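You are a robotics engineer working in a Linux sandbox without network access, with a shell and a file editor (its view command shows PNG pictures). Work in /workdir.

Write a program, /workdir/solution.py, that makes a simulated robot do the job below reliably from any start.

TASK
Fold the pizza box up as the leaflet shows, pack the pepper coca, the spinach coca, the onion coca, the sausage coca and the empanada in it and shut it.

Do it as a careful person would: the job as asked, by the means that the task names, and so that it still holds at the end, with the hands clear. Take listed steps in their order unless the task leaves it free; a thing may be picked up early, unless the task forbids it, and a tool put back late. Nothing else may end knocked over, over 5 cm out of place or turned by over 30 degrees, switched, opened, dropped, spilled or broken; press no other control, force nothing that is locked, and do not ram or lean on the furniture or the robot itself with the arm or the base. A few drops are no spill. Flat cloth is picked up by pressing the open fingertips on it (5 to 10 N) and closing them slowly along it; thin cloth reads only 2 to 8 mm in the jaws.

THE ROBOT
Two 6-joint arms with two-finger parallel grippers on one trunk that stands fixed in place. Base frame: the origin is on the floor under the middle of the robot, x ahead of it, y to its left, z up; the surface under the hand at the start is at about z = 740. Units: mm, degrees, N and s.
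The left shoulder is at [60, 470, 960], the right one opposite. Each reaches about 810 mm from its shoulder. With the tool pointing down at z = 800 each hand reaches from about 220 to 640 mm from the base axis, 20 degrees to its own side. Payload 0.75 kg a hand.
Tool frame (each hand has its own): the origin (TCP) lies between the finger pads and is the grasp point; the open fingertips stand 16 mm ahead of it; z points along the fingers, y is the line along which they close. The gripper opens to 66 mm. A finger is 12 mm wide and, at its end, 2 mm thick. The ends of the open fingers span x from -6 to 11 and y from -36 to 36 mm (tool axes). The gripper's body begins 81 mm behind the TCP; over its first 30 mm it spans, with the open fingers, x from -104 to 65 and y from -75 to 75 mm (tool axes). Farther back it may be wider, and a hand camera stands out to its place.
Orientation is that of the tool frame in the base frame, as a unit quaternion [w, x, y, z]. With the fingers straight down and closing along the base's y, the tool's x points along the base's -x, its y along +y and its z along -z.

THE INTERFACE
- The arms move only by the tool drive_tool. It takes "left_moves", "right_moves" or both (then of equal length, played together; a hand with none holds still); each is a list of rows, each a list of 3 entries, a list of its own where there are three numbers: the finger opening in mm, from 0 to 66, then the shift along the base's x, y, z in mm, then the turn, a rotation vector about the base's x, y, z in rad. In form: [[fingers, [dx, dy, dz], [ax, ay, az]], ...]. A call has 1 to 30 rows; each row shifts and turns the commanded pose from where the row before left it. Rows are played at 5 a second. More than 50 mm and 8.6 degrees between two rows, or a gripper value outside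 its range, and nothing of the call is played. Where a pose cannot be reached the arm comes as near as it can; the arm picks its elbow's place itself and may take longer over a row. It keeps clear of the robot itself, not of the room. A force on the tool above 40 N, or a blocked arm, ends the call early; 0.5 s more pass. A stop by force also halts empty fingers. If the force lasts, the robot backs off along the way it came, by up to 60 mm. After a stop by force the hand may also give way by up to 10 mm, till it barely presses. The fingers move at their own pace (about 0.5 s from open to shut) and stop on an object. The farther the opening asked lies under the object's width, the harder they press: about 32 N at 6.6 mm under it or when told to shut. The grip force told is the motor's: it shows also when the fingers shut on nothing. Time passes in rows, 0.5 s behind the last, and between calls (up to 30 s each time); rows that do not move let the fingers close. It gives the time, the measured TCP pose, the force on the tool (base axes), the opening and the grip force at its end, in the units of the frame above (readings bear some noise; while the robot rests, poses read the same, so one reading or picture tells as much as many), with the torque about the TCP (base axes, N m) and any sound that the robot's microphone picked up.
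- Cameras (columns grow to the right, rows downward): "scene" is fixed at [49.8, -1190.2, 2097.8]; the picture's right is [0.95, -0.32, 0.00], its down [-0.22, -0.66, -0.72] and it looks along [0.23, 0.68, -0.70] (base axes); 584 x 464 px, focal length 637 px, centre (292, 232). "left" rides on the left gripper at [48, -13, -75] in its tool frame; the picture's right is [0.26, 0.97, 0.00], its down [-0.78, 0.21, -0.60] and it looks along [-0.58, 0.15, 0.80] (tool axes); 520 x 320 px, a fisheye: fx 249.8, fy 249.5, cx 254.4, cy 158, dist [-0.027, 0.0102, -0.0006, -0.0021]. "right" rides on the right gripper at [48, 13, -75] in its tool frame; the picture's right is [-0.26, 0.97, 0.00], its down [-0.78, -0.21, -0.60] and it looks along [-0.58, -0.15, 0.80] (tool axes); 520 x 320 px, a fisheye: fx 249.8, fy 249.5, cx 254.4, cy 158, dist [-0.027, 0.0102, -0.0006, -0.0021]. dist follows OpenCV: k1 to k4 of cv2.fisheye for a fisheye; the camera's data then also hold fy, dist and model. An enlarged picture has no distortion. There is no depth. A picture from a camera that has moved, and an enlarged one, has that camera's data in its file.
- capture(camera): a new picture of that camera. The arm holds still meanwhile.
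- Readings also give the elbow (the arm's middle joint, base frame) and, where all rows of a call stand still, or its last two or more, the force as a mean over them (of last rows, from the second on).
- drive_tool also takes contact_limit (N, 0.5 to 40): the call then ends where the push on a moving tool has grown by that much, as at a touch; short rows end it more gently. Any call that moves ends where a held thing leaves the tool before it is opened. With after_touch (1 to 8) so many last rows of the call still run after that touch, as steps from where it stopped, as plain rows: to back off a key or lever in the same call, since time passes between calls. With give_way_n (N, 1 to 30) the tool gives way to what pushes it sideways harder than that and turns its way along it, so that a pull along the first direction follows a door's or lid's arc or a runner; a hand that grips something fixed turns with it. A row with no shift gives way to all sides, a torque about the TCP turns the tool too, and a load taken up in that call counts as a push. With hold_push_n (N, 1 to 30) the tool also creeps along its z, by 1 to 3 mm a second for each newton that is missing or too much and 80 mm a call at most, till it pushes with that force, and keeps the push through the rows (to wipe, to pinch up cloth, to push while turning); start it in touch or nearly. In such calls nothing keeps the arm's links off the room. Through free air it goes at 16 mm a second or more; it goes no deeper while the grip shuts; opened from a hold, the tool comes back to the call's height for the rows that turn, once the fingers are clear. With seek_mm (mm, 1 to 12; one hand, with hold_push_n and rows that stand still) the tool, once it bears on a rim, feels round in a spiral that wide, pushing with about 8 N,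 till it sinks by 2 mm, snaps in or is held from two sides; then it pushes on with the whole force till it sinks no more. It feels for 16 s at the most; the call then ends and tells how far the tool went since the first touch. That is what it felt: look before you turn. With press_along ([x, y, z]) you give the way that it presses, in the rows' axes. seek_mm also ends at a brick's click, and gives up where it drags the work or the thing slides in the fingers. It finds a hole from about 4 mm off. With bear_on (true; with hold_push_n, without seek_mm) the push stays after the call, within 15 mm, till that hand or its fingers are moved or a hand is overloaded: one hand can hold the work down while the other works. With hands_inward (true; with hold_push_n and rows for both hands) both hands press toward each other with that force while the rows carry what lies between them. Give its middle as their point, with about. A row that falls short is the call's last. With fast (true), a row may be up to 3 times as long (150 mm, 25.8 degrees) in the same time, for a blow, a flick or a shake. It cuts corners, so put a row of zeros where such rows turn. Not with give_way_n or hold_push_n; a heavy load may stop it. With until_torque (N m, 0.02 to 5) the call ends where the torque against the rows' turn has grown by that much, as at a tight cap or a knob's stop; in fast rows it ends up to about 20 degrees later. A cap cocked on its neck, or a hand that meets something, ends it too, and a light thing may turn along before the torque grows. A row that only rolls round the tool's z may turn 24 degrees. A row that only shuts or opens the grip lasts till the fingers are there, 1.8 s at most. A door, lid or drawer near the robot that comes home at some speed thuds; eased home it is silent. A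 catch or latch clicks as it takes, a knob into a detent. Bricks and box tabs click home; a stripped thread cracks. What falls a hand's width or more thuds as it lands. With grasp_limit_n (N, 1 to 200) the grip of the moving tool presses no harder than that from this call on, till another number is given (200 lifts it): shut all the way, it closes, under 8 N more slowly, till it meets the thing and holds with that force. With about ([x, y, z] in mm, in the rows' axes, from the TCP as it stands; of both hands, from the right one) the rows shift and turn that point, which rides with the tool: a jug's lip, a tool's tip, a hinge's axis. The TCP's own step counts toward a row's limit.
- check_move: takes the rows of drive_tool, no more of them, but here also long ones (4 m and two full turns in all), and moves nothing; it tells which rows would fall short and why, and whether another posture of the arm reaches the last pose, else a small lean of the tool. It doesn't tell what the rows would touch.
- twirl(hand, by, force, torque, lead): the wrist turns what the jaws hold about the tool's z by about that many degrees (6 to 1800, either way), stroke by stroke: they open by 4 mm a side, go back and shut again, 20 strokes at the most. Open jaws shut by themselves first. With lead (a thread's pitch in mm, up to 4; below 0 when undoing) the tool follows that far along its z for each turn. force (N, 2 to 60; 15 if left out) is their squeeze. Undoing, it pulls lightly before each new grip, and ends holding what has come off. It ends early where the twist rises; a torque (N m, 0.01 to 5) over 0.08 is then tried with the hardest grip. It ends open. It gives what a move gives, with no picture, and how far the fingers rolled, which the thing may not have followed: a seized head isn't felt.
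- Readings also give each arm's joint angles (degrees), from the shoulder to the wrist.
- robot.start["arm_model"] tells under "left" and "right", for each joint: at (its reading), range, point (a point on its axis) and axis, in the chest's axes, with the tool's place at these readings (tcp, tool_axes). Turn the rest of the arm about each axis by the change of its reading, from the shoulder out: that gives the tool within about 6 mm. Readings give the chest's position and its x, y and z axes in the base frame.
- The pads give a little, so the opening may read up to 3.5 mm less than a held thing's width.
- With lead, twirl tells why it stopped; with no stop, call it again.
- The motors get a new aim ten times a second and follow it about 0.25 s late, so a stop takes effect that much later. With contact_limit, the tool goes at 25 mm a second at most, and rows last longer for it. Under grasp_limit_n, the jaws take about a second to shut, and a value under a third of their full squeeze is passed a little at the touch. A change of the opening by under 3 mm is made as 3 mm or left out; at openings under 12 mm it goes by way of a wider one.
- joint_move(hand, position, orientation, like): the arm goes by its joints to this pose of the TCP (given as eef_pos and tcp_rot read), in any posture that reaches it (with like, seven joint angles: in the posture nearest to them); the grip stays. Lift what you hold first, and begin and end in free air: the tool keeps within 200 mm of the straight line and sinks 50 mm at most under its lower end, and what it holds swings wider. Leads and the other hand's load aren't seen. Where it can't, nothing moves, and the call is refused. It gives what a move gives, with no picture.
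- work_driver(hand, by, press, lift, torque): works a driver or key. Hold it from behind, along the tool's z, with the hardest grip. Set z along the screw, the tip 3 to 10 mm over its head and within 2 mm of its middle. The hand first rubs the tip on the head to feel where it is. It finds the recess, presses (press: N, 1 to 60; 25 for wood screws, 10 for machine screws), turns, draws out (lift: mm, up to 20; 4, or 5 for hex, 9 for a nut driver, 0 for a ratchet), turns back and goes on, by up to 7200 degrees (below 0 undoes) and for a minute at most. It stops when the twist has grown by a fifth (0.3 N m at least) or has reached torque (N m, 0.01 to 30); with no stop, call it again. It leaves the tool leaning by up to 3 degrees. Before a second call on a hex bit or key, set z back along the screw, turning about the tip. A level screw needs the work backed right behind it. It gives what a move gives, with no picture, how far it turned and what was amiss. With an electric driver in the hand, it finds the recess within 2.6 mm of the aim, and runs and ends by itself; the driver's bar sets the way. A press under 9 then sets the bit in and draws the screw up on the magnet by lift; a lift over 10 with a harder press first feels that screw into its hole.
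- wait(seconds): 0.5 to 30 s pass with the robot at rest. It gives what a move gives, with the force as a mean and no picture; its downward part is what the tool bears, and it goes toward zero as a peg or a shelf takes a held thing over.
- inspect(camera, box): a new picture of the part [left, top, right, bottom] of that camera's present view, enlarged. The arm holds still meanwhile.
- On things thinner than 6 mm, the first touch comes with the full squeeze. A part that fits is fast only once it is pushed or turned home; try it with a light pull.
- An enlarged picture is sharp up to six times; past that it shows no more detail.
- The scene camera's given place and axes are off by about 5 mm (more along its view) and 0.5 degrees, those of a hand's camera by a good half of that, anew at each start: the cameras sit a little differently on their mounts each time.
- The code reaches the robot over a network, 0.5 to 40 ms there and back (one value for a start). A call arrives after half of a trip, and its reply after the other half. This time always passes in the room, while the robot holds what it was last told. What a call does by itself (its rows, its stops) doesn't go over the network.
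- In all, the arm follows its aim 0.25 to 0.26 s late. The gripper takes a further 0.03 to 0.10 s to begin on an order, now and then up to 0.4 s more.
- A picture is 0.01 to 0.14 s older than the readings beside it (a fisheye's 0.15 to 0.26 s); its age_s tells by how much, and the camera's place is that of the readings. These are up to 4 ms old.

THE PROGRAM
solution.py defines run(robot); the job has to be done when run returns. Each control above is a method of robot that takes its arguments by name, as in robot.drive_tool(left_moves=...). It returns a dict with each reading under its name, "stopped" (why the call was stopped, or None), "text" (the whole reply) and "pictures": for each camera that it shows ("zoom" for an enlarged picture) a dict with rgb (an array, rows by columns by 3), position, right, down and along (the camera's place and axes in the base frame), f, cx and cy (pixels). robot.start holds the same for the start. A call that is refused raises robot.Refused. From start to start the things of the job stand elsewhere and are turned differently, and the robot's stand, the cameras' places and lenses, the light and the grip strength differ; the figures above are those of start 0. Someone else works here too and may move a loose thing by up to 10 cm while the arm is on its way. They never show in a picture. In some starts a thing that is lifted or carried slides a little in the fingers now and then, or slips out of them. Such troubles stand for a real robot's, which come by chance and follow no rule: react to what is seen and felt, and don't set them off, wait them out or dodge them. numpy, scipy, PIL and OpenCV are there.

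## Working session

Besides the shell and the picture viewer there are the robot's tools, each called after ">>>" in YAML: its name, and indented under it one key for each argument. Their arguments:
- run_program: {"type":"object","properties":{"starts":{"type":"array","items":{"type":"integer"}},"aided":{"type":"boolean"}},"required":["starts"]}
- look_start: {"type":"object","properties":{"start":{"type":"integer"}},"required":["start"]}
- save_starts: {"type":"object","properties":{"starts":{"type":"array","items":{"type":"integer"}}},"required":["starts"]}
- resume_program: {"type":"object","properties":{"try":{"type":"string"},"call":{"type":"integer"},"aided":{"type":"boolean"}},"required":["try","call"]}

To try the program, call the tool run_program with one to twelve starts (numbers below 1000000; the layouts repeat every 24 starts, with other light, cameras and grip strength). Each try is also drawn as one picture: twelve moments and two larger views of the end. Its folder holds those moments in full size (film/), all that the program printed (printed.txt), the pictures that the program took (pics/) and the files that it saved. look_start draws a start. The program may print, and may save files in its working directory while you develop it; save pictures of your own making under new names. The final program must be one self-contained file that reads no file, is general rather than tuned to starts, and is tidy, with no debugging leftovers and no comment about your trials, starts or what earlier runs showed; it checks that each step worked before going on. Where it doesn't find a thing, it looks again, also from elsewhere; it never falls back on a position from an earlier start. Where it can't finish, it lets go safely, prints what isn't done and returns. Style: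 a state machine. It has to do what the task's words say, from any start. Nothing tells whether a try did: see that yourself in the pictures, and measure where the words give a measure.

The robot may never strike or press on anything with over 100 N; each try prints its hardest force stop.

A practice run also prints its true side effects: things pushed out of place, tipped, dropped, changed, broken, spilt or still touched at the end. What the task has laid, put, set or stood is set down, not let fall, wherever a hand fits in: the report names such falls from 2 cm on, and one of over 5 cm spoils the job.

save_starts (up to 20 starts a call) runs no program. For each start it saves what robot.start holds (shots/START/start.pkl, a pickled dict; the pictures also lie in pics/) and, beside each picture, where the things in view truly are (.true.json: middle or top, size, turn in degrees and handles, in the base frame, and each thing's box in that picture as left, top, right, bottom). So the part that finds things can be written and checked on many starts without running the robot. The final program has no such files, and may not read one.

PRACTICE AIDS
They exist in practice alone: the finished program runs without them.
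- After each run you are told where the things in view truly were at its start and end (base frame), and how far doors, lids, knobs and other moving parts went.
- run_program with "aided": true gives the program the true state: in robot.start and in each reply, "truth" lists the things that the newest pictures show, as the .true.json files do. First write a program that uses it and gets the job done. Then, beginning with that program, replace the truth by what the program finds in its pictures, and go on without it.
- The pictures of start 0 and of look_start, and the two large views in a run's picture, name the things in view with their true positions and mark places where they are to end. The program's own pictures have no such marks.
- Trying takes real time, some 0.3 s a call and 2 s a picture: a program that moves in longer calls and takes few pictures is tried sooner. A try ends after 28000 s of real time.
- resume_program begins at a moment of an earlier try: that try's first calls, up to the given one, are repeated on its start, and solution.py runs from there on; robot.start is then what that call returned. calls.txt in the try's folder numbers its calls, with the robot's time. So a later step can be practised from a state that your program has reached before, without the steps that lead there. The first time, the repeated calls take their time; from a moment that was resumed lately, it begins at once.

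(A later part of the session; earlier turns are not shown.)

```bash
cd /workdir; cat src/f_rig.py src/z_job.py
```

```text
# ---------------------------------------------------------------- the robot

class Rig:
    """Both arms with their cameras, and what is known of the box and the room."""
    MOST_ROWS, ROW_SHIFT, ROW_TURN = 30, 49.0, 8.5

    def __init__(self, robot):
        self.robot, self.reply = robot, robot.start
        self.tracker, self.room = Tracker(), Room()
        self.arms = Arm(self, "left"), Arm(self, "right")

    @property
    def box(self):
        return planar(self.tracker.place)

    @property
    def angles(self):
        return self.tracker.angles

    def assume_moved(self, way, mm, degrees):
        """The box has gone some way, given in its own frame."""
        self.tracker.assume_place(np.r_[placed(self.box, np.r_[way[:2], 0])[:2], self.tracker.place[2] + way[2]], mm, degrees)

    # ---- moving

    def move(self, ways, pace=30, spin=6, free=False, late=False, laden=False, **options):
        """Play each arm's steps together.

        free: the move ends in free air. late: the fingers keep time with the arm, which lags a row.
        laden: a thing leaving the fingers ends the move.
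        """
        plans = {arm: arm.plan(steps, pace, spin) for arm, steps in ways.items()}
        count = max(map(len, plans.values())) + free + late
        for arm, plan in plans.items():
            plan += plan[-1:] * (count - len(plan))
            if late:
                plan[:] = [state._replace(width=before.width) for state, before in zip(plan, [arm.drive] + plan)]
        done = false_alarms = 0
        while done < count:
            rows, reached = self.rows(plans, done)
            self.reply = self.robot.drive_tool(**{f"{arm.name}_moves": rows[arm] for arm in plans}, **options)
            why = self.reply["stopped"]
            if why:
                for arm in self.arms:
                    plans.setdefault(arm, [arm.drive] * count)
                    arm.take_stop()
                false_alarms += 1
                if laden or "held thing" not in why or false_alarms > 3:
                    raise Stopped(why)
                row = re.search(r"row (\d+)", why)
                done = reached[min(int(row.group(1)), len(reached)) - 1] if row else done
                continue
            done = reached[-1] + 1
            for arm, plan in plans.items():
                arm.drive = plan[done - 1]
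                if any(key.startswith(f"{arm.name} hand out") for key in self.reply):
                    arm.take_shortfall()
        if free:
            for arm in ways:
                arm.learn_bias()

    def rows(self, plans, first):
        """As many rows as one call takes, and for each the state that it leads to."""
        rows, reached = {arm: [] for arm in plans}, []
        last = {arm: arm.drive.command for arm in plans}
        for k in range(first, max(map(len, plans.values()))):
            ways = {arm: difference(plan[k].command, last[arm]) for arm, plan in plans.items()}
            parts = int(max(max(length(w[:3]) / self.ROW_SHIFT, length(w[3:]) / self.ROW_TURN) for w in ways.values())) + 1
            if len(reached) + parts > self.MOST_ROWS:
                break
            for arm, way in ways.items():
                rows[arm] += [[plans[arm][k].width, list(way[:3] / parts), list(np.radians(way[3:]) / parts)]] * parts
                last[arm] = plans[arm][k].command
            reached += [k] * parts
        return rows, reached

    def wait(self, seconds):
        while seconds >= 0.5:
            self.reply = self.robot.wait(seconds=float(min(seconds, 30)))
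            seconds -= 30

    def safe_height(self):
        return TABLE + max(card_corners(self.angles)[:, 2].max(), 30) + FINGERTIP + 30

    def fly(self, arm, goal, width=OPEN):
        self.make_way({arm: goal})
        arm.glide(*arm.route(goal, width, self.safe_height()))

    def make_way(self, goals):
        """Park each idle arm that is in the way of the other one."""
        for arm, goal in goals.items():
            if not arm.other.holding:
                route = arm.cloud([step.pose for step in arm.route(goal, OPEN, self.safe_height())])
                if cKDTree(route).query(arm.other.cloud([arm.other.aim]), distance_upper_bound=60)[0].min() < 50:
                    self.park(arm.other)

    def park(self, *arms):
        self.move({arm: arm.route(pose((300, 380 * arm.side, 980), DOWN), OPEN, self.safe_height()) for arm in arms},
                  pace=45, spin=8, free=True)

    # ---- looking

    def picture(self, arm):
        reply = self.robot.capture(camera=arm.name)
        if f"{arm.name}_eef_pos" in reply:
            self.reply = reply
        return self.masked(arm, reply["pictures"][arm.name])

    def masked(self, arm, data):
        picture = Picture(data, arm)
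        if arm.width > 30:
            self.tracker.fit_fingers(picture)
        parts = hand_parts(arm.pose, arm.width)[:2] + arm.other.linkage.parts(arm.other.pose, arm.other.width)
        picture.hide(self.tracker.camera(picture), parts)
        return picture

    def look(self, arm):
        """Update the box from where this hand is. Tells whether the picture agrees with what is known."""
        return self.tracker.fit_box(self.picture(arm))

    def vantages(self, target):
        """Hands and poses from which a point is well seen, the handiest first."""
        for arm in sorted(self.arms, key=lambda arm: length(target - arm.linkage.shoulder)):
            out = arm.outward(target)
            views = (pose(target + [-60, 50 * arm.side, 230], DOWN), pose(target - 110 * out + 170 * Z, arm.natural(target)),
                     pose(target + [-130, 150 * arm.side, 280], DOWN))
            for view in views:
                view[2, 3] = max(view[2, 3], self.safe_height())
                if self.comfort(arm, view[None]) > 0.3:
                    yield arm, view

    def comfort(self, arm, paths):
        """How well an arm can play each path, in its joints and clear of the room."""
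        ease = np.array(arm.ease(paths))
        likely = ease > 0
        ease[likely] = np.minimum(ease[likely], self.room.ease(paths[likely]))
        return ease

    def inspect(self, creases=(), within=1.5, first=None):
        """Look at the box, if given with one hand from where it is, until its place and these creases are known well."""
        poses = panel_poses(self.angles)
        middles = [placed(poses[name], PANEL_POINTS[name].mean(0)) for name in creases]
        views = list(self.vantages(placed(self.box, np.mean(middles + [Y * 30], 0) * [1, 1, 0])))
        for arm, view in ([(first, None)] if first else []) + views:
            if view is not None:
                self.fly(arm, view)
            if not self.look(arm):
                self.tracker.loosen(max(15, self.tracker.place_doubt[0]), 5)
            elif self.tracker.knows(creases, within):
                return True
        return False


# ---------------------------------------------------------------- the job

class Job:
    """The state machine. Each state looks at what is done, does one step and names the next state."""
    AT_EASE = 0.35

    def __init__(self, robot):
        self.rig = Rig(robot)
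        self.tracker = self.rig.tracker
        self.tries, self.bends = {}, {}
        self.interrupted = None

    def run(self, state="survey"):
        while state:
            try:
                state = self.step(state)
            except Stopped:
                self.interrupted = self.interrupted if state == "recover" else state
                state = "recover"

    def step(self, state):
        return getattr(self, state)()

    def attempt(self, what, most):
        """Count a try at something, and tell how many came before it."""
        self.tries[what] = self.tries.get(what, 0) + 1
        if self.tries[what] > most:
            raise Stuck(f"{what} did not work in {most} tries")
        return self.tries[what] - 1

    # ---- finding things

    def survey(self):
        """Find the blank, learn the arms' offsets on it, and chart the table."""
        rig, first = self.rig, self.rig.robot.start["pictures"]
        pictures = [rig.masked(arm, first[arm.name]) for arm in rig.arms]
        for y, tipped in ((170, -12), (170, 15), (450, 18), (420, -8)):
            views = {arm: pose((330 + 3 * tipped, y * arm.side, 1060), attitude(lean(X, tipped), Y)) for arm in rig.arms}
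            rig.move({arm: arm.route(view, OPEN) for arm, view in views.items()}, 45, 8, free=True)
            pictures += [rig.picture(arm) for arm in rig.arms]
        views = [(picture, self.tracker.camera(picture)) for picture in [Picture(first["scene"])] + pictures[:6]]
        self.tracker.assume_place(find_blank(views)[1], 15, 3)
        for picture in pictures[2:6] + pictures[:2]:
            self.tracker.fit_box(picture)
        rig.room.chart([(picture, self.tracker.camera(picture)) for picture in pictures], rig.box)
        for arm in rig.arms:
            self.calibrate(arm)
        rig.room.chart([(picture, self.tracker.camera(picture)) for picture in pictures], rig.box)
        return "fold_sides"

    def calibrate(self, arm):
        rig = self.rig
        spots = placed(rig.box, grid((-40, 0, 40), range(-100, 260, 20), (0,)))
        spot = spots[(abs(length((spots - arm.linkage.shoulder)[:, :2]) - 470) + abs(spots[:, 0] - 380) / 3).argmin()]
        for shift, tipped, roll in (((-20, 50, 140), 0, 0), ((30, 20, 130), 10, -50), ((0, 0, 110), 10, 50)):
            point = spot + np.multiply(shift, [1, arm.side, 1])
            rig.fly(arm, pose(point, arm.natural(point, tipped) @ turn(Z, roll * arm.side)))
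            rig.look(arm)
        rig.park(arm)

    def recover(self):
        """After a move that ended early: let go, draw back and look again."""
        rig = self.rig
        self.attempt("getting clear", 25)
        for arm in rig.arms:
            arm.fixed_lag, arm.holding = None, False
        low = [arm for arm in rig.arms if arm.aim[2, 3] < rig.safe_height() - 10]
        if low:
            rig.move({arm: [Step(None, max(arm.width, 24), NO_FORCE), STILL] for arm in low})
            rig.move({arm: [Step(backed(arm.aim, 60))] for arm in low}, 15, free=True)
        self.tracker.loosen(15, 5, CREASES, 1)
        rig.inspect([name for name, doubt in self.tracker.doubts.items() if doubt > 2.5], 2.5)
        return self.interrupted

    # ---- finding a place to work

    def ahead(self, group):
        """The moves of a group, which one place of the box should suit, and those of the next group."""
        rig, sides = self.rig, dict.fromkeys(SIDES, 90)
        tray = {**dict.fromkeys(SIDES + FRONT_EARS + BACK_EARS + FRONT_CHAIN, 90)}
        creased = {**tray, **dict.fromkeys(WINGS, 95), FLAP: 60}
        groups = {"sides": [skill for name in SIDES for skill in (Pry(rig, name, {}), Press(rig, name, angles={}))],
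                  "ears": [Twist(rig, name, 170, angles=sides) for name in FRONT_EARS + BACK_EARS],
                  "front": [Front(rig, sides), PressTop(rig)],
                  "wings": [skill for name in WINGS + (FLAP,) for skill in (Pry(rig, name, tray), Press(rig, name, angles=tray))],
                  "lid": [RaiseLid(rig, creased)],
                  "shut": [Shut(rig, {**creased, "back wall": 25})]}
        return list(groups.values())[list(groups).index(group):][:2]

    def perform(self, skill, group, what, most, creases=(), within=1.5):
        """Make a move and look at these creases, or first bring the box to where it can be made. Tells which."""
        rig = self.rig
        if not self.tracker.knows(creases, 3) and self.tries.get(f"seeing for {what}", 0) <= self.tries.get(what, 0):
            self.attempt(f"seeing for {what}", most + 1)
            rig.inspect(creases, 2.5)
            return False
        variety = self.tries.get(what, 0) // 2
        possible = skill.choose(rig.box, variety)
        now = skill.comfort(rig.box[None])[0] if possible else 0
        if now < self.AT_EASE:
            if self.move_box_for(skill, group, now):
                return False
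            if not skill.choose(rig.box, variety):
                raise Stuck(f"there is no place for {what}")
        self.attempt(what, most)
        skill.run()
        rig.inspect(creases, within, skill.arm)
        return True

    def move_box_for(self, skill, group, now):
        """Bring the box to a better place for a move and for those that follow. Tells whether there is one."""
        rig, here = self.rig, self.tracker.place
        places = grid(range(330, 450, 10), range(-260, 261, 20), 180 * np.round(here[2] / 180) + np.arange(-30, 31, 7.5))
        gap = np.min([rig.room.card_gap(planar(here + (places - here) * share), rig.angles) + 20 * (1 - share)
                      for share in (0.33, 0.67, 1)], 0)
        places, gap = places[gap > 10], gap[gap > 10]
        comfort = np.minimum(skill.comfort(planar(places)), 1)
        keep = np.flatnonzero(comfort > max(min(comfort.max(initial=0) - 0.3, 0.6), now + 0.15))
        keep = keep[::len(keep) // 250 + 1]
        places, merit = places[keep], (3 * comfort + np.minimum(gap, 30) / 30)[keep]
        for weight, skills in zip((1, 0.3), self.ahead(group)):
            merit += weight * sum(np.clip(other.comfort(planar(places)), 0, 1) for other in skills)
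        merit -= length((places - here) * [1, 1, 3]) / 300
        for place in places[np.argsort(-merit)[:12]]:
            if skill.choose(planar(place)) and self.move_box(place):
                return True
        return False

    def move_box(self, place):
        """Bring the box to a place, or some of the way there. Tells whether the hands could."""
        rig = self.rig
        way = np.r_[placed(inverse(rig.box), np.r_[place[:2], TABLE])[:2], place[2] - self.tracker.place[2]]
        for share in (1, 0.6, 0.3):
            for mover in (Grip(rig, (40, 0, 60), way * share), Drag(rig, way * share)):
                if mover.choose(rig.box):
                    self.attempt("moving the box", 25)
                    mover.run()
                    rig.inspect()
                    return True
        return False

    # ---- folding

    def bend_for(self, name, rest, first):
        """How far to bend a crease so that it comes to rest at an angle, learning from the last try."""
        last, now = self.bends.get(name), self.rig.angles[name]
        return first if last is None else last + (rest - now) / 0.63 * (abs(rest - now) < 15)

    def fold_flaps(self, names, group, least, rest, first_bend, seconds):
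        """One step in folding the sides, the wings or the flap. Tells whether they all stand far enough."""
        rig, angles = self.rig, self.rig.angles
        todo = [name for name in names if angles[name] < least]
        if not todo:
            return True
        name = min(todo, key=lambda name: angles[name] > 7)
        if angles[name] < 7:
            self.perform(Pry(rig, name), group, f"lifting the {name}", 10, [name], 2)
        else:
            press = Press(rig, name, self.bend_for(name, rest, first_bend), seconds)
            if self.perform(press, group, f"folding the {name}", 7, [name], 1):
                self.bends[name] = press.goal
        return False

    def fold_sides(self):
        return "fold_ears" if self.fold_flaps(SIDES, "sides", 85, 90, 146, 60) else "fold_sides"

    def fold_ears(self):
        angles = self.rig.angles
        todo = [name for name in FRONT_EARS + BACK_EARS if angles[name] < (74 if name in FRONT_EARS else 89)]
        if not todo:
            return "fold_front"
        name = todo[0]
        rest, first, seconds = (82, 155, 0) if name in FRONT_EARS else (95, 168, 30)
        twist = Twist(self.rig, name, min(self.bend_for(name, rest, first), 180), seconds)
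        if self.perform(twist, "ears", f"folding the {name}", 6, [name]):
            self.bends[name] = twist.goal
        return "fold_ears"

    def front_is_rolled(self):
        wall, top, inner = (self.rig.angles[name] for name in FRONT_CHAIN)
        return wall > 84 and top + inner > 165

    def fold_front(self):
        if self.front_is_rolled():
            return "lock_front"
        self.perform(Front(self.rig), "front", "rolling the front", 5, FRONT_CHAIN, 2.5)
        return "fold_front"

    def lock_front(self):
        if not self.perform(PressTop(self.rig), "front", "pressing the tabs home", 4, FRONT_CHAIN, 2.5):
            return "lock_front"
        return "fold_wings" if self.front_is_rolled() else "fold_front"

    def fold_wings(self):
        return "fold_flap" if self.fold_flaps(WINGS, "wings", 92, 97, 156, 45) else "fold_wings"

    def fold_flap(self):
        return "raise_lid" if self.fold_flaps([FLAP], "wings", 53, 60, 108, 0) else "fold_flap"

    def raise_lid(self):
        if self.rig.angles["back wall"] > 15:
            return "shut"
        self.perform(RaiseLid(self.rig), "lid", "raising the lid", 4, ["back wall", "lid"])
        return "raise_lid"

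    def shut(self):
        angles = self.rig.angles
        if angles["back wall"] > 80 and angles["back wall"] + angles["lid"] > 176:
            return None
        self.perform(Shut(self.rig), "shut", "shutting the lid", 5, ["back wall", "lid"])
        return "shut"


def run(robot):
    Job(robot).run()
```

```bash
cd /workdir; cat src/g_skills.py
```

```text
# ---------------------------------------------------------------- moves on the box

Way = namedtuple("Way", "merit arm settings path")


class Skill:
    """A move that can be made in several ways, each given by a few tool poses in the box's frame."""
    ENOUGH, WIDTH, BERTH = 1.2, OPEN, 20

    def __init__(self, rig, angles=None):
        self.rig, self.tracker = rig, rig.tracker
        self.angles = rig.angles if angles is None else angles
        self.way, self.arm, self.helpers = None, None, []

    def ways(self):
        """Each way's drawback, followed by its settings."""
        raise NotImplementedError

    def setup(self, *settings):
        raise NotImplementedError

    def outline(self):
        """The poses that the hand must be able to take, in their order."""
        raise NotImplementedError

    def firm_spots(self):
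        """The points that the hand presses on, which need the table under them."""
        return [np.zeros(3)]

    # ---- planning

    @cached_property
    def table(self):
        """The settings, drawbacks, outlines and firm spots of all ways."""
        rows = []
        for drawback, *settings in self.ways():
            self.setup(*settings)
            rows.append((settings, drawback, self.outline(), self.firm_spots()))
        settings, *columns = zip(*rows) if rows else ([], [], np.zeros((0, 1, 4, 4)), np.zeros((0, 1, 3)))
        return (settings, *map(np.array, columns))

    def ratings(self, arm, boxes):
        """How comfortable each way is for an arm, with the box at each of these poses."""
        *_, paths, spots = self.table
        firm = (placed(boxes[:, None], spots)[..., 0].min(-1) - Room.FIRM_FROM) / 5 + 1
        return np.minimum(self.rig.comfort(arm, boxes[:, None, None] @ paths), firm)

    def best_comfort(self, arm, boxes):
        parts = np.array_split(boxes, len(boxes) * len(self.table[0]) // 20000 + 1)
        return np.concatenate([self.ratings(arm, part).max(1, initial=-9) for part in parts])

    def comfort(self, boxes):
        """How comfortable the best way is, the other hand's part included."""
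        best = np.full(len(boxes), -9.0)
        for arm in self.rig.arms:
            comfort = self.best_comfort(arm, boxes)
            for helper in self.helpers:
                likely = comfort > np.maximum(best, 0)
                comfort[likely] = np.minimum(comfort[likely], helper.best_comfort(arm.other, boxes[likely]))
            best = np.maximum(best, comfort)
        return best

    def ranked(self, arms, box):
        """The ways that can be played, the best first."""
        found = [Way(min(comfort, self.ENOUGH) - drawback * np.clip(comfort, 0.3, 1), arm, settings, box @ path) for arm in arms
                 for comfort, settings, drawback, path in zip(self.ratings(arm, box[None])[0], *self.table[:3]) if comfort > 0]
        return sorted(found, key=lambda way: -way.merit)

    def adopt(self, way):
        self.way, self.arm = way, way.arm
        self.setup(*way.settings)

    def swept(self, ways):
        """The room that an arm needs for each of its ways, coming and going included."""
        paths = np.array([way.path for way in ways])
        return ways[0].arm.cloud(np.concatenate([paths, pose(70 * Z) @ paths[:, [0, -1]]], 1), self.WIDTH)

    def choose(self, box, variety=0):
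        """Settle on a good way that leaves the other hand room for its part. Tells whether there is one."""
        options = []
        for arm in self.rig.arms:
            ways = self.ranked([arm], box)
            for way in ways[:4] + ways[4::len(ways) // 8 + 1]:
                self.adopt(way)
                parts = [helper.beside(self, box) for helper in self.helpers]
                if all(parts):
                    options.append((way.merit + sum(part.merit for part in parts) / 2, way, parts))
        options.sort(key=lambda option: -option[0])
        good = [option for option in options if option[0] > options[0][0] - 0.5]
        if good:
            _, way, parts = good[variety % len(good)]
            for skill, part in zip([self] + self.helpers, [way] + parts):
                skill.adopt(part)
        return bool(good)

    def beside(self, main, box):
        """The other hand's best way that keeps clear of a move, if there is one."""
        taken, ways, best = cKDTree(self.taken_by(main, box)), self.ranked([main.arm.other], box), None
        while ways and not (best and best.merit >= ways[0].merit):
            some, ways = ways[:40], ways[40:]
            for way, gap in zip(some, taken.query(self.swept(some)[:, ::3], distance_upper_bound=50)[0].min(1)):
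                merit = way.merit + (min(gap, 50) - 50) / 15
                if gap > self.BERTH and not (best and best.merit >= merit):
                    best = way._replace(merit=merit)
        return best

    def taken_by(self, main, box):
        return main.swept([main.way])[0]

    # ---- playing

    def step(self, T=None, width=None, force=None):
        """A step given in the box's frame."""
        box = self.rig.box
        return Step(None if T is None else box @ T, width, None if force is None else box[:3, :3] @ force)

    def tip(self, y=0.0, x=2.5):
        """Where a spot of the fingertips' plane is, in the box's frame."""
        return placed(inverse(self.rig.box) @ self.arm.pose, [x, y, FINGERTIP])

    def fly(self, T, width=None):
        self.rig.fly(self.arm, self.rig.box @ T, self.WIDTH if width is None else width)

    def sight(self, T, width=None):
        """Hover at a pose and take a close look at the box."""
        self.fly(T, width)
        self.tracker.loosen(2.5, 1)
        if not self.rig.look(self.arm):
            raise Stopped("the box is not where it was")

    def hover(self, T, width=None):
        """Come to rest at a pose in free air."""
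        self.arm.glide(self.step(T, width), pace=15)
        if length(difference(self.arm.aim, self.rig.box @ T)[:3]) > 2:
            self.arm.glide(self.step(T), pace=15)

    def lift_off(self):
        lift_off(self.rig, self.arm)


class Hold(Skill):
    """Press the box to the table with both fingertips, on card that lies flat, while it stays or moves some way."""

    def __init__(self, rig, spots, travel=np.zeros(3), angles=None):
        super().__init__(rig, angles)
        self.spots, self.travel = spots, travel

    def ways(self):
        raised = card_points(self.angles)
        raised = cKDTree(np.vstack([raised[raised[:, 2] > 9], Z * 1e3]))
        fingers = np.vstack(hand_parts(np.eye(4), self.WIDTH)[:2])
        for spot, heading, tipped in product(self.spots, range(0, 360, 30), (8, 22, 36)):
            self.setup(spot, heading, tipped)
            if raised.query(placed(self.pressing, fingers), distance_upper_bound=12)[0].min() > 9:
                yield tipped / 70 + length(spot - self.spots[0]) / 250, spot, heading, tipped

    def setup(self, spot, heading, tipped):
        self.spot = np.r_[spot, THICKNESS]
        self.pressing = tip_at(self.spot, leaning(turn(Z, heading)[:, 0], tipped), x=7.0)

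    def outline(self):
        return [self.pressing] + [planar(self.travel, 0) @ self.pressing] * bool(self.travel.any())

    def firm_spots(self):
        return [self.spot, placed(planar(self.travel, 0), self.spot)]

    def take(self):
        touch_down(self.rig, {self.arm: self.rig.box @ self.pressing}, 9)
        self.arm.move(Step(force=self.arm.push_for(29, 22)), STILL)


def touch_down(rig, goals, force):
    """Bring open fingertips down on the card and press."""
    rig.make_way(goals)
    rig.move({arm: arm.route(shifted(T, 20 * Z), OPEN, rig.safe_height()) for arm, T in goals.items()}, 45, 8, free=True)
    rig.move({arm: [Step(shifted(T, 10 * Z)), Step(shifted(T, 5 * Z)), Step(shifted(T, 2 * Z)), Step(T), Step(force=-force * Z), STILL]
              for arm, T in goals.items()}, 12)
    for arm in goals:
        arm.holding = True


def lift_off(rig, *arms):
    for arm in arms:
        arm.holding = False
    rig.move({arm: [RELAX, Step(shifted(arm.aim, 12 * Z)), Step(shifted(arm.aim, 80 * Z))] for arm in arms}, 35, free=True)


class Drag:
    """Slide the flat blank some way, given in its own frame, with a fingertip of each hand on it."""
    FORCE = 9.0
    SPOTS = grid((0, -55, 55), (0, -50, 50, 180, 230, 275, -120))

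    def __init__(self, rig, travel):
        self.rig, self.travel, self.holds = rig, travel, []

    def choose(self, box):
        hold = Hold(self.rig, self.SPOTS, self.travel)
        options = [{tuple(way.settings[0]): way for way in hold.ranked([arm], box)[::-1]}.values() for arm in self.rig.arms]

        def merit(pair):
            apart = (box[:2, :2] @ (pair[0].settings[0] - pair[1].settings[0]))[1]
            return min(way.merit for way in pair) + min(apart, 360) / 120

        for pair in sorted(product(*options), key=merit, reverse=True)[:12]:
            if cKDTree(hold.swept(pair[:1])[0]).query(hold.swept(pair[1:])[0])[0].min() > 35:
                self.holds = [Hold(self.rig, self.SPOTS, self.travel) for _ in pair]
                for hold, way in zip(self.holds, pair):
                    hold.adopt(way)
                return True
        return False

    def run(self):
        rig, box, down = self.rig, self.rig.box, -self.FORCE * Z
        slides = {hold: placed(box @ planar(self.travel, 0), hold.spot) - placed(box, hold.spot) for hold in self.holds}
        shares = np.linspace(0, 1, int(max(map(length, slides.values())) / 8) + 3)[1:]
        arms = [hold.arm for hold in self.holds]
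        touch_down(rig, {hold.arm: box @ hold.pressing for hold in self.holds}, self.FORCE)
        rig.assume_moved(self.travel, 10, 3)
        rig.move({hold.arm: [Step(box @ planar(self.travel * share, 0) @ hold.pressing, None,
                                  down + capped(slides[hold] / 2, self.FORCE / 2)) for share in shares] + [STILL]
                  for hold in self.holds})
        for _ in range(4):
            if max(length(arm.miss()[:2]) for arm in arms) < 2.5:
                break
            rig.move({arm: [Step(force=arm.force_to_arrive(2, 12)), STILL] for arm in arms})
        rig.move({arm: [Step(force=down)] for arm in arms})
        lift_off(rig, *arms)


class Grip(Skill):
    """Pinch a side wall from above, to hold the box or to carry it some way, given in its own frame."""
    WIDTH, DEPTH = 30.0, 23.0

    def __init__(self, rig, spots, travel=np.zeros(3), angles=None):
        super().__init__(rig, angles)
        self.spots, self.travel = spots, travel

    def ways(self):
        for name, v, flip, tipped in product(SIDES, self.spots, (1, -1), (0, -10, 10, -20, 20)):
            if self.angles[name] > 70:
                yield abs(tipped) / 60 + abs(v - self.spots[0]) / 100, name, v, flip, tipped

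    def setup(self, name, v, flip, tipped):
        up = PANELS[name].out
        self.name = name
        self.pinch = tip_at(PANELS[name].crease + up * (WALL - self.DEPTH) + Y * v,
                            attitude(Y * sin(tipped) - up * cos(tipped), Z * flip))

    def at(self, angle=None):
        return panel_poses({self.name: self.angles[self.name] if angle is None else angle})[self.name] @ self.pinch

    def outline(self):
        return [planar(self.travel * share, 0) @ self.at() for share in (0, 0.5, 1)]

    def take(self):
        self.sight(backed(self.at(), 85), 40)
        self.angles = self.rig.angles
        self.hover(backed(self.at(), self.DEPTH + 12), self.WIDTH)
        self.arm.move(self.step(self.at()), pace=12)
        self.arm.move(Step(width=0), STILL, grasp_limit_n=200)
        self.arm.holding = True
        if not 0.8 < self.arm.width < 7:
            raise Stopped("the side wall is not in the fingers")

    def let_go(self):
        self.arm.holding = False
        self.arm.glide(RELAX, Step(width=24), STILL, Step(backed(self.arm.aim, 30)), Step(backed(self.arm.aim, 90), 40), pace=30)

    def run(self):
        self.take()
        count = int(max(length(self.travel[:2]) / 12, abs(self.travel[2]) / 3)) + 2
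        steps = [self.step(planar(self.travel * share, 3) @ self.at()) for share in np.linspace(0, 1, count)]
        self.rig.assume_moved(self.travel, 5, 3)
        self.arm.move(*steps, self.step(self.at()), STILL, pace=14)
        self.let_go()


# ---------------------------------------------------------------- sides, ears, wings and flap

class FlapSkill(Skill):
    """A move on a side, a wing or the flap while the panel that it hangs on lies flat."""
    LEEWAY = {**dict.fromkeys(SIDES, 65), **dict.fromkeys(WINGS, 35), FLAP: 55}

    def __init__(self, rig, name, angles=None):
        super().__init__(rig, angles)
        self.name, self.panel = name, PANELS[name]
        self.out, self.axis = self.panel.out, np.cross(self.panel.out, Z)
        self.span = ((self.panel.outline - self.panel.crease[:2]) @ self.out[:2]).max()

    def ways(self):
        for along, heading, tipped in product((0, -0.5, 0.5, -1, 1), (1, -1), (6, 12, 18)):
            yield tipped / 40 + abs(along) / 5, along, heading, tipped

    def setup(self, along, heading, tipped):
        """The fingers close across the crease and lean a little along it, so that one corner of each tip leads."""
        self.hinge = self.panel.crease + self.axis * along * self.LEEWAY[self.name]
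        R = leaning(self.axis * heading, tipped)
        self.outer = np.sign(R[:, 1] @ self.out)
        self.upright = turn(Z, -6 * np.sign(np.cross(Z, R[:, 0]) @ self.out)) @ R

    def finger_at(self, point, tilt, width, finger):
        """The pose with the outer (1) or the inner (-1) fingertip at a point, tilted the way the card folds."""
        return tip_at(point, turn(self.axis, tilt) @ self.upright, finger * self.outer * width / 2, 7.5)


class Pry(FlapSkill):
    """Start a crease from flat: one fingertip pins the card inside it, the other lifts the free edge."""
    GAP, FIRST_TILT, LAST_TILT = 62.5, -3.3, 38

    def anchor(self):
        return self.hinge - self.out * (self.GAP - self.span) + THICKNESS * Z

    def firm_spots(self):
        return [self.anchor()]

    def outline(self):
        return [self.finger_at(self.anchor(), tilt, width, -1) for tilt, width in ((0, OPEN), (20, 60), (40, 57))]

    def pinned(self, anchor, tilt, width, squeeze=0.0, force=None):
        return self.step(self.finger_at(anchor, tilt, width, -1), width - squeeze, force)

    def anchored(self):
        """Where the inner fingertip has got to."""
        return self.tip(-self.outer * self.arm.width / 2, 7.5)

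    def run(self):
        arm, anchor, tilt, inward = self.arm, self.anchor(), self.FIRST_TILT, -2 * self.out
        self.sight(self.finger_at(anchor + 70 * Z, tilt, OPEN, -1))
        self.hover(self.finger_at(anchor + 10 * Z, tilt, OPEN, -1))
        self.tracker.loosen(10, 3.5, [self.name], 8)
        arm.move(self.pinned(anchor, tilt, OPEN), Step(force=-12 * Z), STILL, pace=3, grasp_limit_n=200)
        anchor[2] = self.anchored()[2]
        arm.fix_lag(*(self.pinned(anchor, t, self.GAP).pose for t in (tilt, 16)))
        arm.move(self.pinned(anchor, tilt, OPEN, 0, inward - 20 * Z), self.pinned(anchor, tilt, self.GAP, 6), STILL, STILL,
                 late=True)
        arm.move(self.step(force=inward + arm.push_for(30)))
        for bent in (3, 9, 14, 18, 22, 26, 31, 37, 44, 52):
            width = arm.width
            slid = self.out * np.clip((self.anchored() - anchor) @ self.out, -2, self.GAP - width + 2)
            needed = bearing(self.span * sin(bent) - THICKNESS, self.span * cos(bent) + max(width + 2 - self.span, 0)) + 0.5
            if needed > self.LAST_TILT + 3 or width < self.span - 9:
                break
            tilt, push = min(needed, self.LAST_TILT), inward + arm.push_for(30 if bent < 19 else 27)
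            arm.move(self.pinned(anchor + slid, tilt, width, min(11, 6 + bent / 3), push), spin=4)
            if bent > 3 and arm.reading("grip_force") < 3:
                break
        self.tracker.assume_angle(self.name, max(float(springback(bent)) - 5, self.angles[self.name]), 7)
        arm.move(self.pinned(self.anchored(), tilt, arm.width, 0, -10 * Z), Step(force=-4 * Z))
        arm.fixed_lag = None
        arm.glide(RELAX, *(Step(shifted(arm.aim, rise * Z)) for rise in (5, 12, 22, 40)),
                  self.pinned(self.anchor() + 70 * Z, self.FIRST_TILT, OPEN), pace=25)


class Press(FlapSkill):
    """Fold a started crease over with the pad of the outer finger, while the other hand holds the box."""
    TILT, WIDTH, FROM_EDGE, MOMENT = -6, 60.0, 11.0, 200.0

    def __init__(self, rig, name, goal=150.0, seconds=0.0, angles=None):
        super().__init__(rig, name, angles)
        self.goal, self.seconds, self.level = goal, seconds, 0.0
        self.start = float(np.clip(self.angles.get(name, 0), 6, 110))
        if name in SIDES:
            spots = np.r_[grid((0, -55, 55), (0, -50, 50)), grid((0,), (115, -115))]
        else:
            spots = grid((0, -45, 45), (250, 215, 285, 180))
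        self.helpers = [Hold(rig, spots, angles=angles)]

    def firm_spots(self):
        return [self.hinge - 12 * self.out]

    def contact(self, angle):
        """Where the fingertip is when the card stands at an angle: under its edge at first, then on its back."""
        along, back = self.out * cos(angle) + Z * sin(angle), self.out * sin(angle) - Z * cos(angle)
        edge = self.hinge + (Z + back) * THICKNESS / 2 + self.span * along
        if angle >= 80:
            return edge - self.FROM_EDGE * along
        first = min(self.span * sin(self.start) - 1, self.FROM_EDGE)
        below = np.interp(angle, (50, 80), (first, self.FROM_EDGE))
        return edge - below * (Z + 0.19 * self.out)

    def at(self, angle, off=0.0):
        return self.finger_at(self.contact(angle) + off + self.level * Z, self.TILT, self.WIDTH, 1)

    def outline(self):
        return [self.at(self.start, 7 * self.out), self.at(70), self.at(self.goal)]

    def push(self, angle, bent):
        """The force on card that is bent so far beyond its rest."""
        strength = self.MOMENT / (self.span - self.FROM_EDGE) * np.clip(bent / 40, 0, 1)
        return strength * (Z * cos(angle) - self.out * sin(angle)) - self.out * np.interp(angle, (45, 80), (3, 0))

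    def fingertip(self):
        return self.tip(self.outer * self.WIDTH / 2, 7.5) - self.level * Z

    def find_table(self):
        """Touch the table beside the card's edge, so that the fingertip is sure to pass under it."""
        down = self.at(self.start, 7 * self.out - self.contact(self.start)[2] * Z)
        self.arm.move(self.step(down), Step(force=-9 * Z), STILL, pace=5)
        self.level = float(np.clip(self.fingertip()[2], -4, 4))

    def reached(self):
        inward, up = (self.fingertip() - self.hinge - Z * THICKNESS / 2) @ np.c_[-self.out, Z]
        return 180 - bearing(up, inward) + np.degrees(THICKNESS / 2 / np.hypot(inward, up))

    def run(self):
        rig, arm, (holder,) = self.rig, self.arm, self.helpers
        holder.take()
        clear = 7 * self.out + (self.span * sin(self.start) + 10 - self.contact(self.start)[2]) * Z
        self.sight(self.at(self.start, clear + 40 * Z))
        self.start = float(np.clip(rig.angles[self.name], 6, 110))
        self.hover(self.at(self.start, clear))
        if self.start < 20:
            self.find_table()
        else:
            self.hover(self.at(self.start, 7 * self.out))
        self.tracker.loosen(4, 2, CREASES, 0.5)
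        self.tracker.assume_angle(self.name, (self.start + springback(self.goal)) / 2, 30)
        for ear in (name for name in CREASES if PANELS[name].parent == self.name):
            self.tracker.assume_angle(ear, min(rig.angles[ear], -15), 12)
        aim = min(self.goal, 138) if self.name in SIDES else self.goal
        angles = np.linspace(self.start, aim, int((aim - self.start) / 6) + 2)
        arm.move(RELAX, self.step(self.at(self.start), None, self.push(self.start, 0)), STILL, pace=3)
        arm.move(*(self.step(self.at(a), None, self.push(a, a - self.start)) for a in angles[1:]), STILL)
        for _ in range(6):
            lacking = self.goal - self.reached()
            if abs(lacking) < 1.5 or lacking > 0 and length(arm.felt) > 24:
                break
            aim += np.clip(0.8 * lacking, -8, 4)
            arm.move(self.step(self.at(aim)), STILL)
        rig.wait(self.seconds)
        rest = springback(self.goal)
        arm.move(*(self.step(self.at(a), None, self.push(a, a - rest - 10) * (a > rest)) for a in np.linspace(aim, rest, 9)[1:]))
        arm.glide(self.step(self.at(rest, 10 * self.out), None, NO_FORCE), self.step(self.at(rest, 10 * self.out + 70 * Z)), pace=25)
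        holder.lift_off()


class Twist(Skill):
    """Fold an ear in: pinch it from above and swing it round its crease, while the other hand holds the box."""
    WIDTH = 30.0

    def __init__(self, rig, name, goal=160.0, seconds=0.0, angles=None):
        super().__init__(rig, angles)
        self.name, self.goal, self.seconds = name, goal, seconds
        self.panel, self.start = PANELS[name], self.angles.get(name, 0)
        self.depth = np.interp(goal, (155, 168), (20, 13))
        spots = (170, 240, -160) if name in FRONT_EARS else (-130, -160, -50, 230, 275)
        self.helpers = [Hold(rig, grid((0,), spots), angles=angles)]

    def ways(self):
        return [(0, 1), (0, -1)]

    def setup(self, flip):
        self.flip = flip

    def at(self, angle, above=0.0):
        side = self.panel.parent
        up = PANELS[side].out
        spot = self.panel.crease + up * (49.4 - self.depth + above) + self.panel.out * (36 + self.depth / 3)
        poses = panel_poses({side: min(self.angles.get(side, 90), 91), self.name: angle})
        return poses[self.name] @ tip_at(spot, attitude(-up, Z * self.flip))

    def outline(self):
        return [self.at(angle) for angle in np.linspace(self.start, self.goal, 5)]

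    def run(self):
        rig, arm, (holder,) = self.rig, self.arm, self.helpers
        holder.take()
        self.sight(self.at(self.start, 75), 40)
        self.angles, self.start = rig.angles, rig.angles[self.name]
        self.hover(self.at(self.start, self.depth + 12), self.WIDTH)
        rest = springback(self.goal) + 3 * (self.seconds > 0)
        self.tracker.loosen(4, 2, [self.panel.parent], 1.5)
        self.tracker.assume_angle(self.name, (self.start + rest) / 2, 30)
        arm.move(self.step(self.at(self.start)), pace=10)
        arm.move(Step(width=0), STILL, grasp_limit_n=200)
        arm.move(*(self.step(self.at(a)) for a in np.linspace(self.start, self.goal, 22)[1:]), STILL, spin=8)
        rig.wait(self.seconds)
        arm.move(*(self.step(self.at(a)) for a in np.linspace(self.goal, rest, 10)[1:]), spin=8)
        arm.glide(Step(width=22), STILL, self.step(self.at(rest, 35)), self.step(self.at(rest, 90), 40), pace=30)
        holder.lift_off()
```

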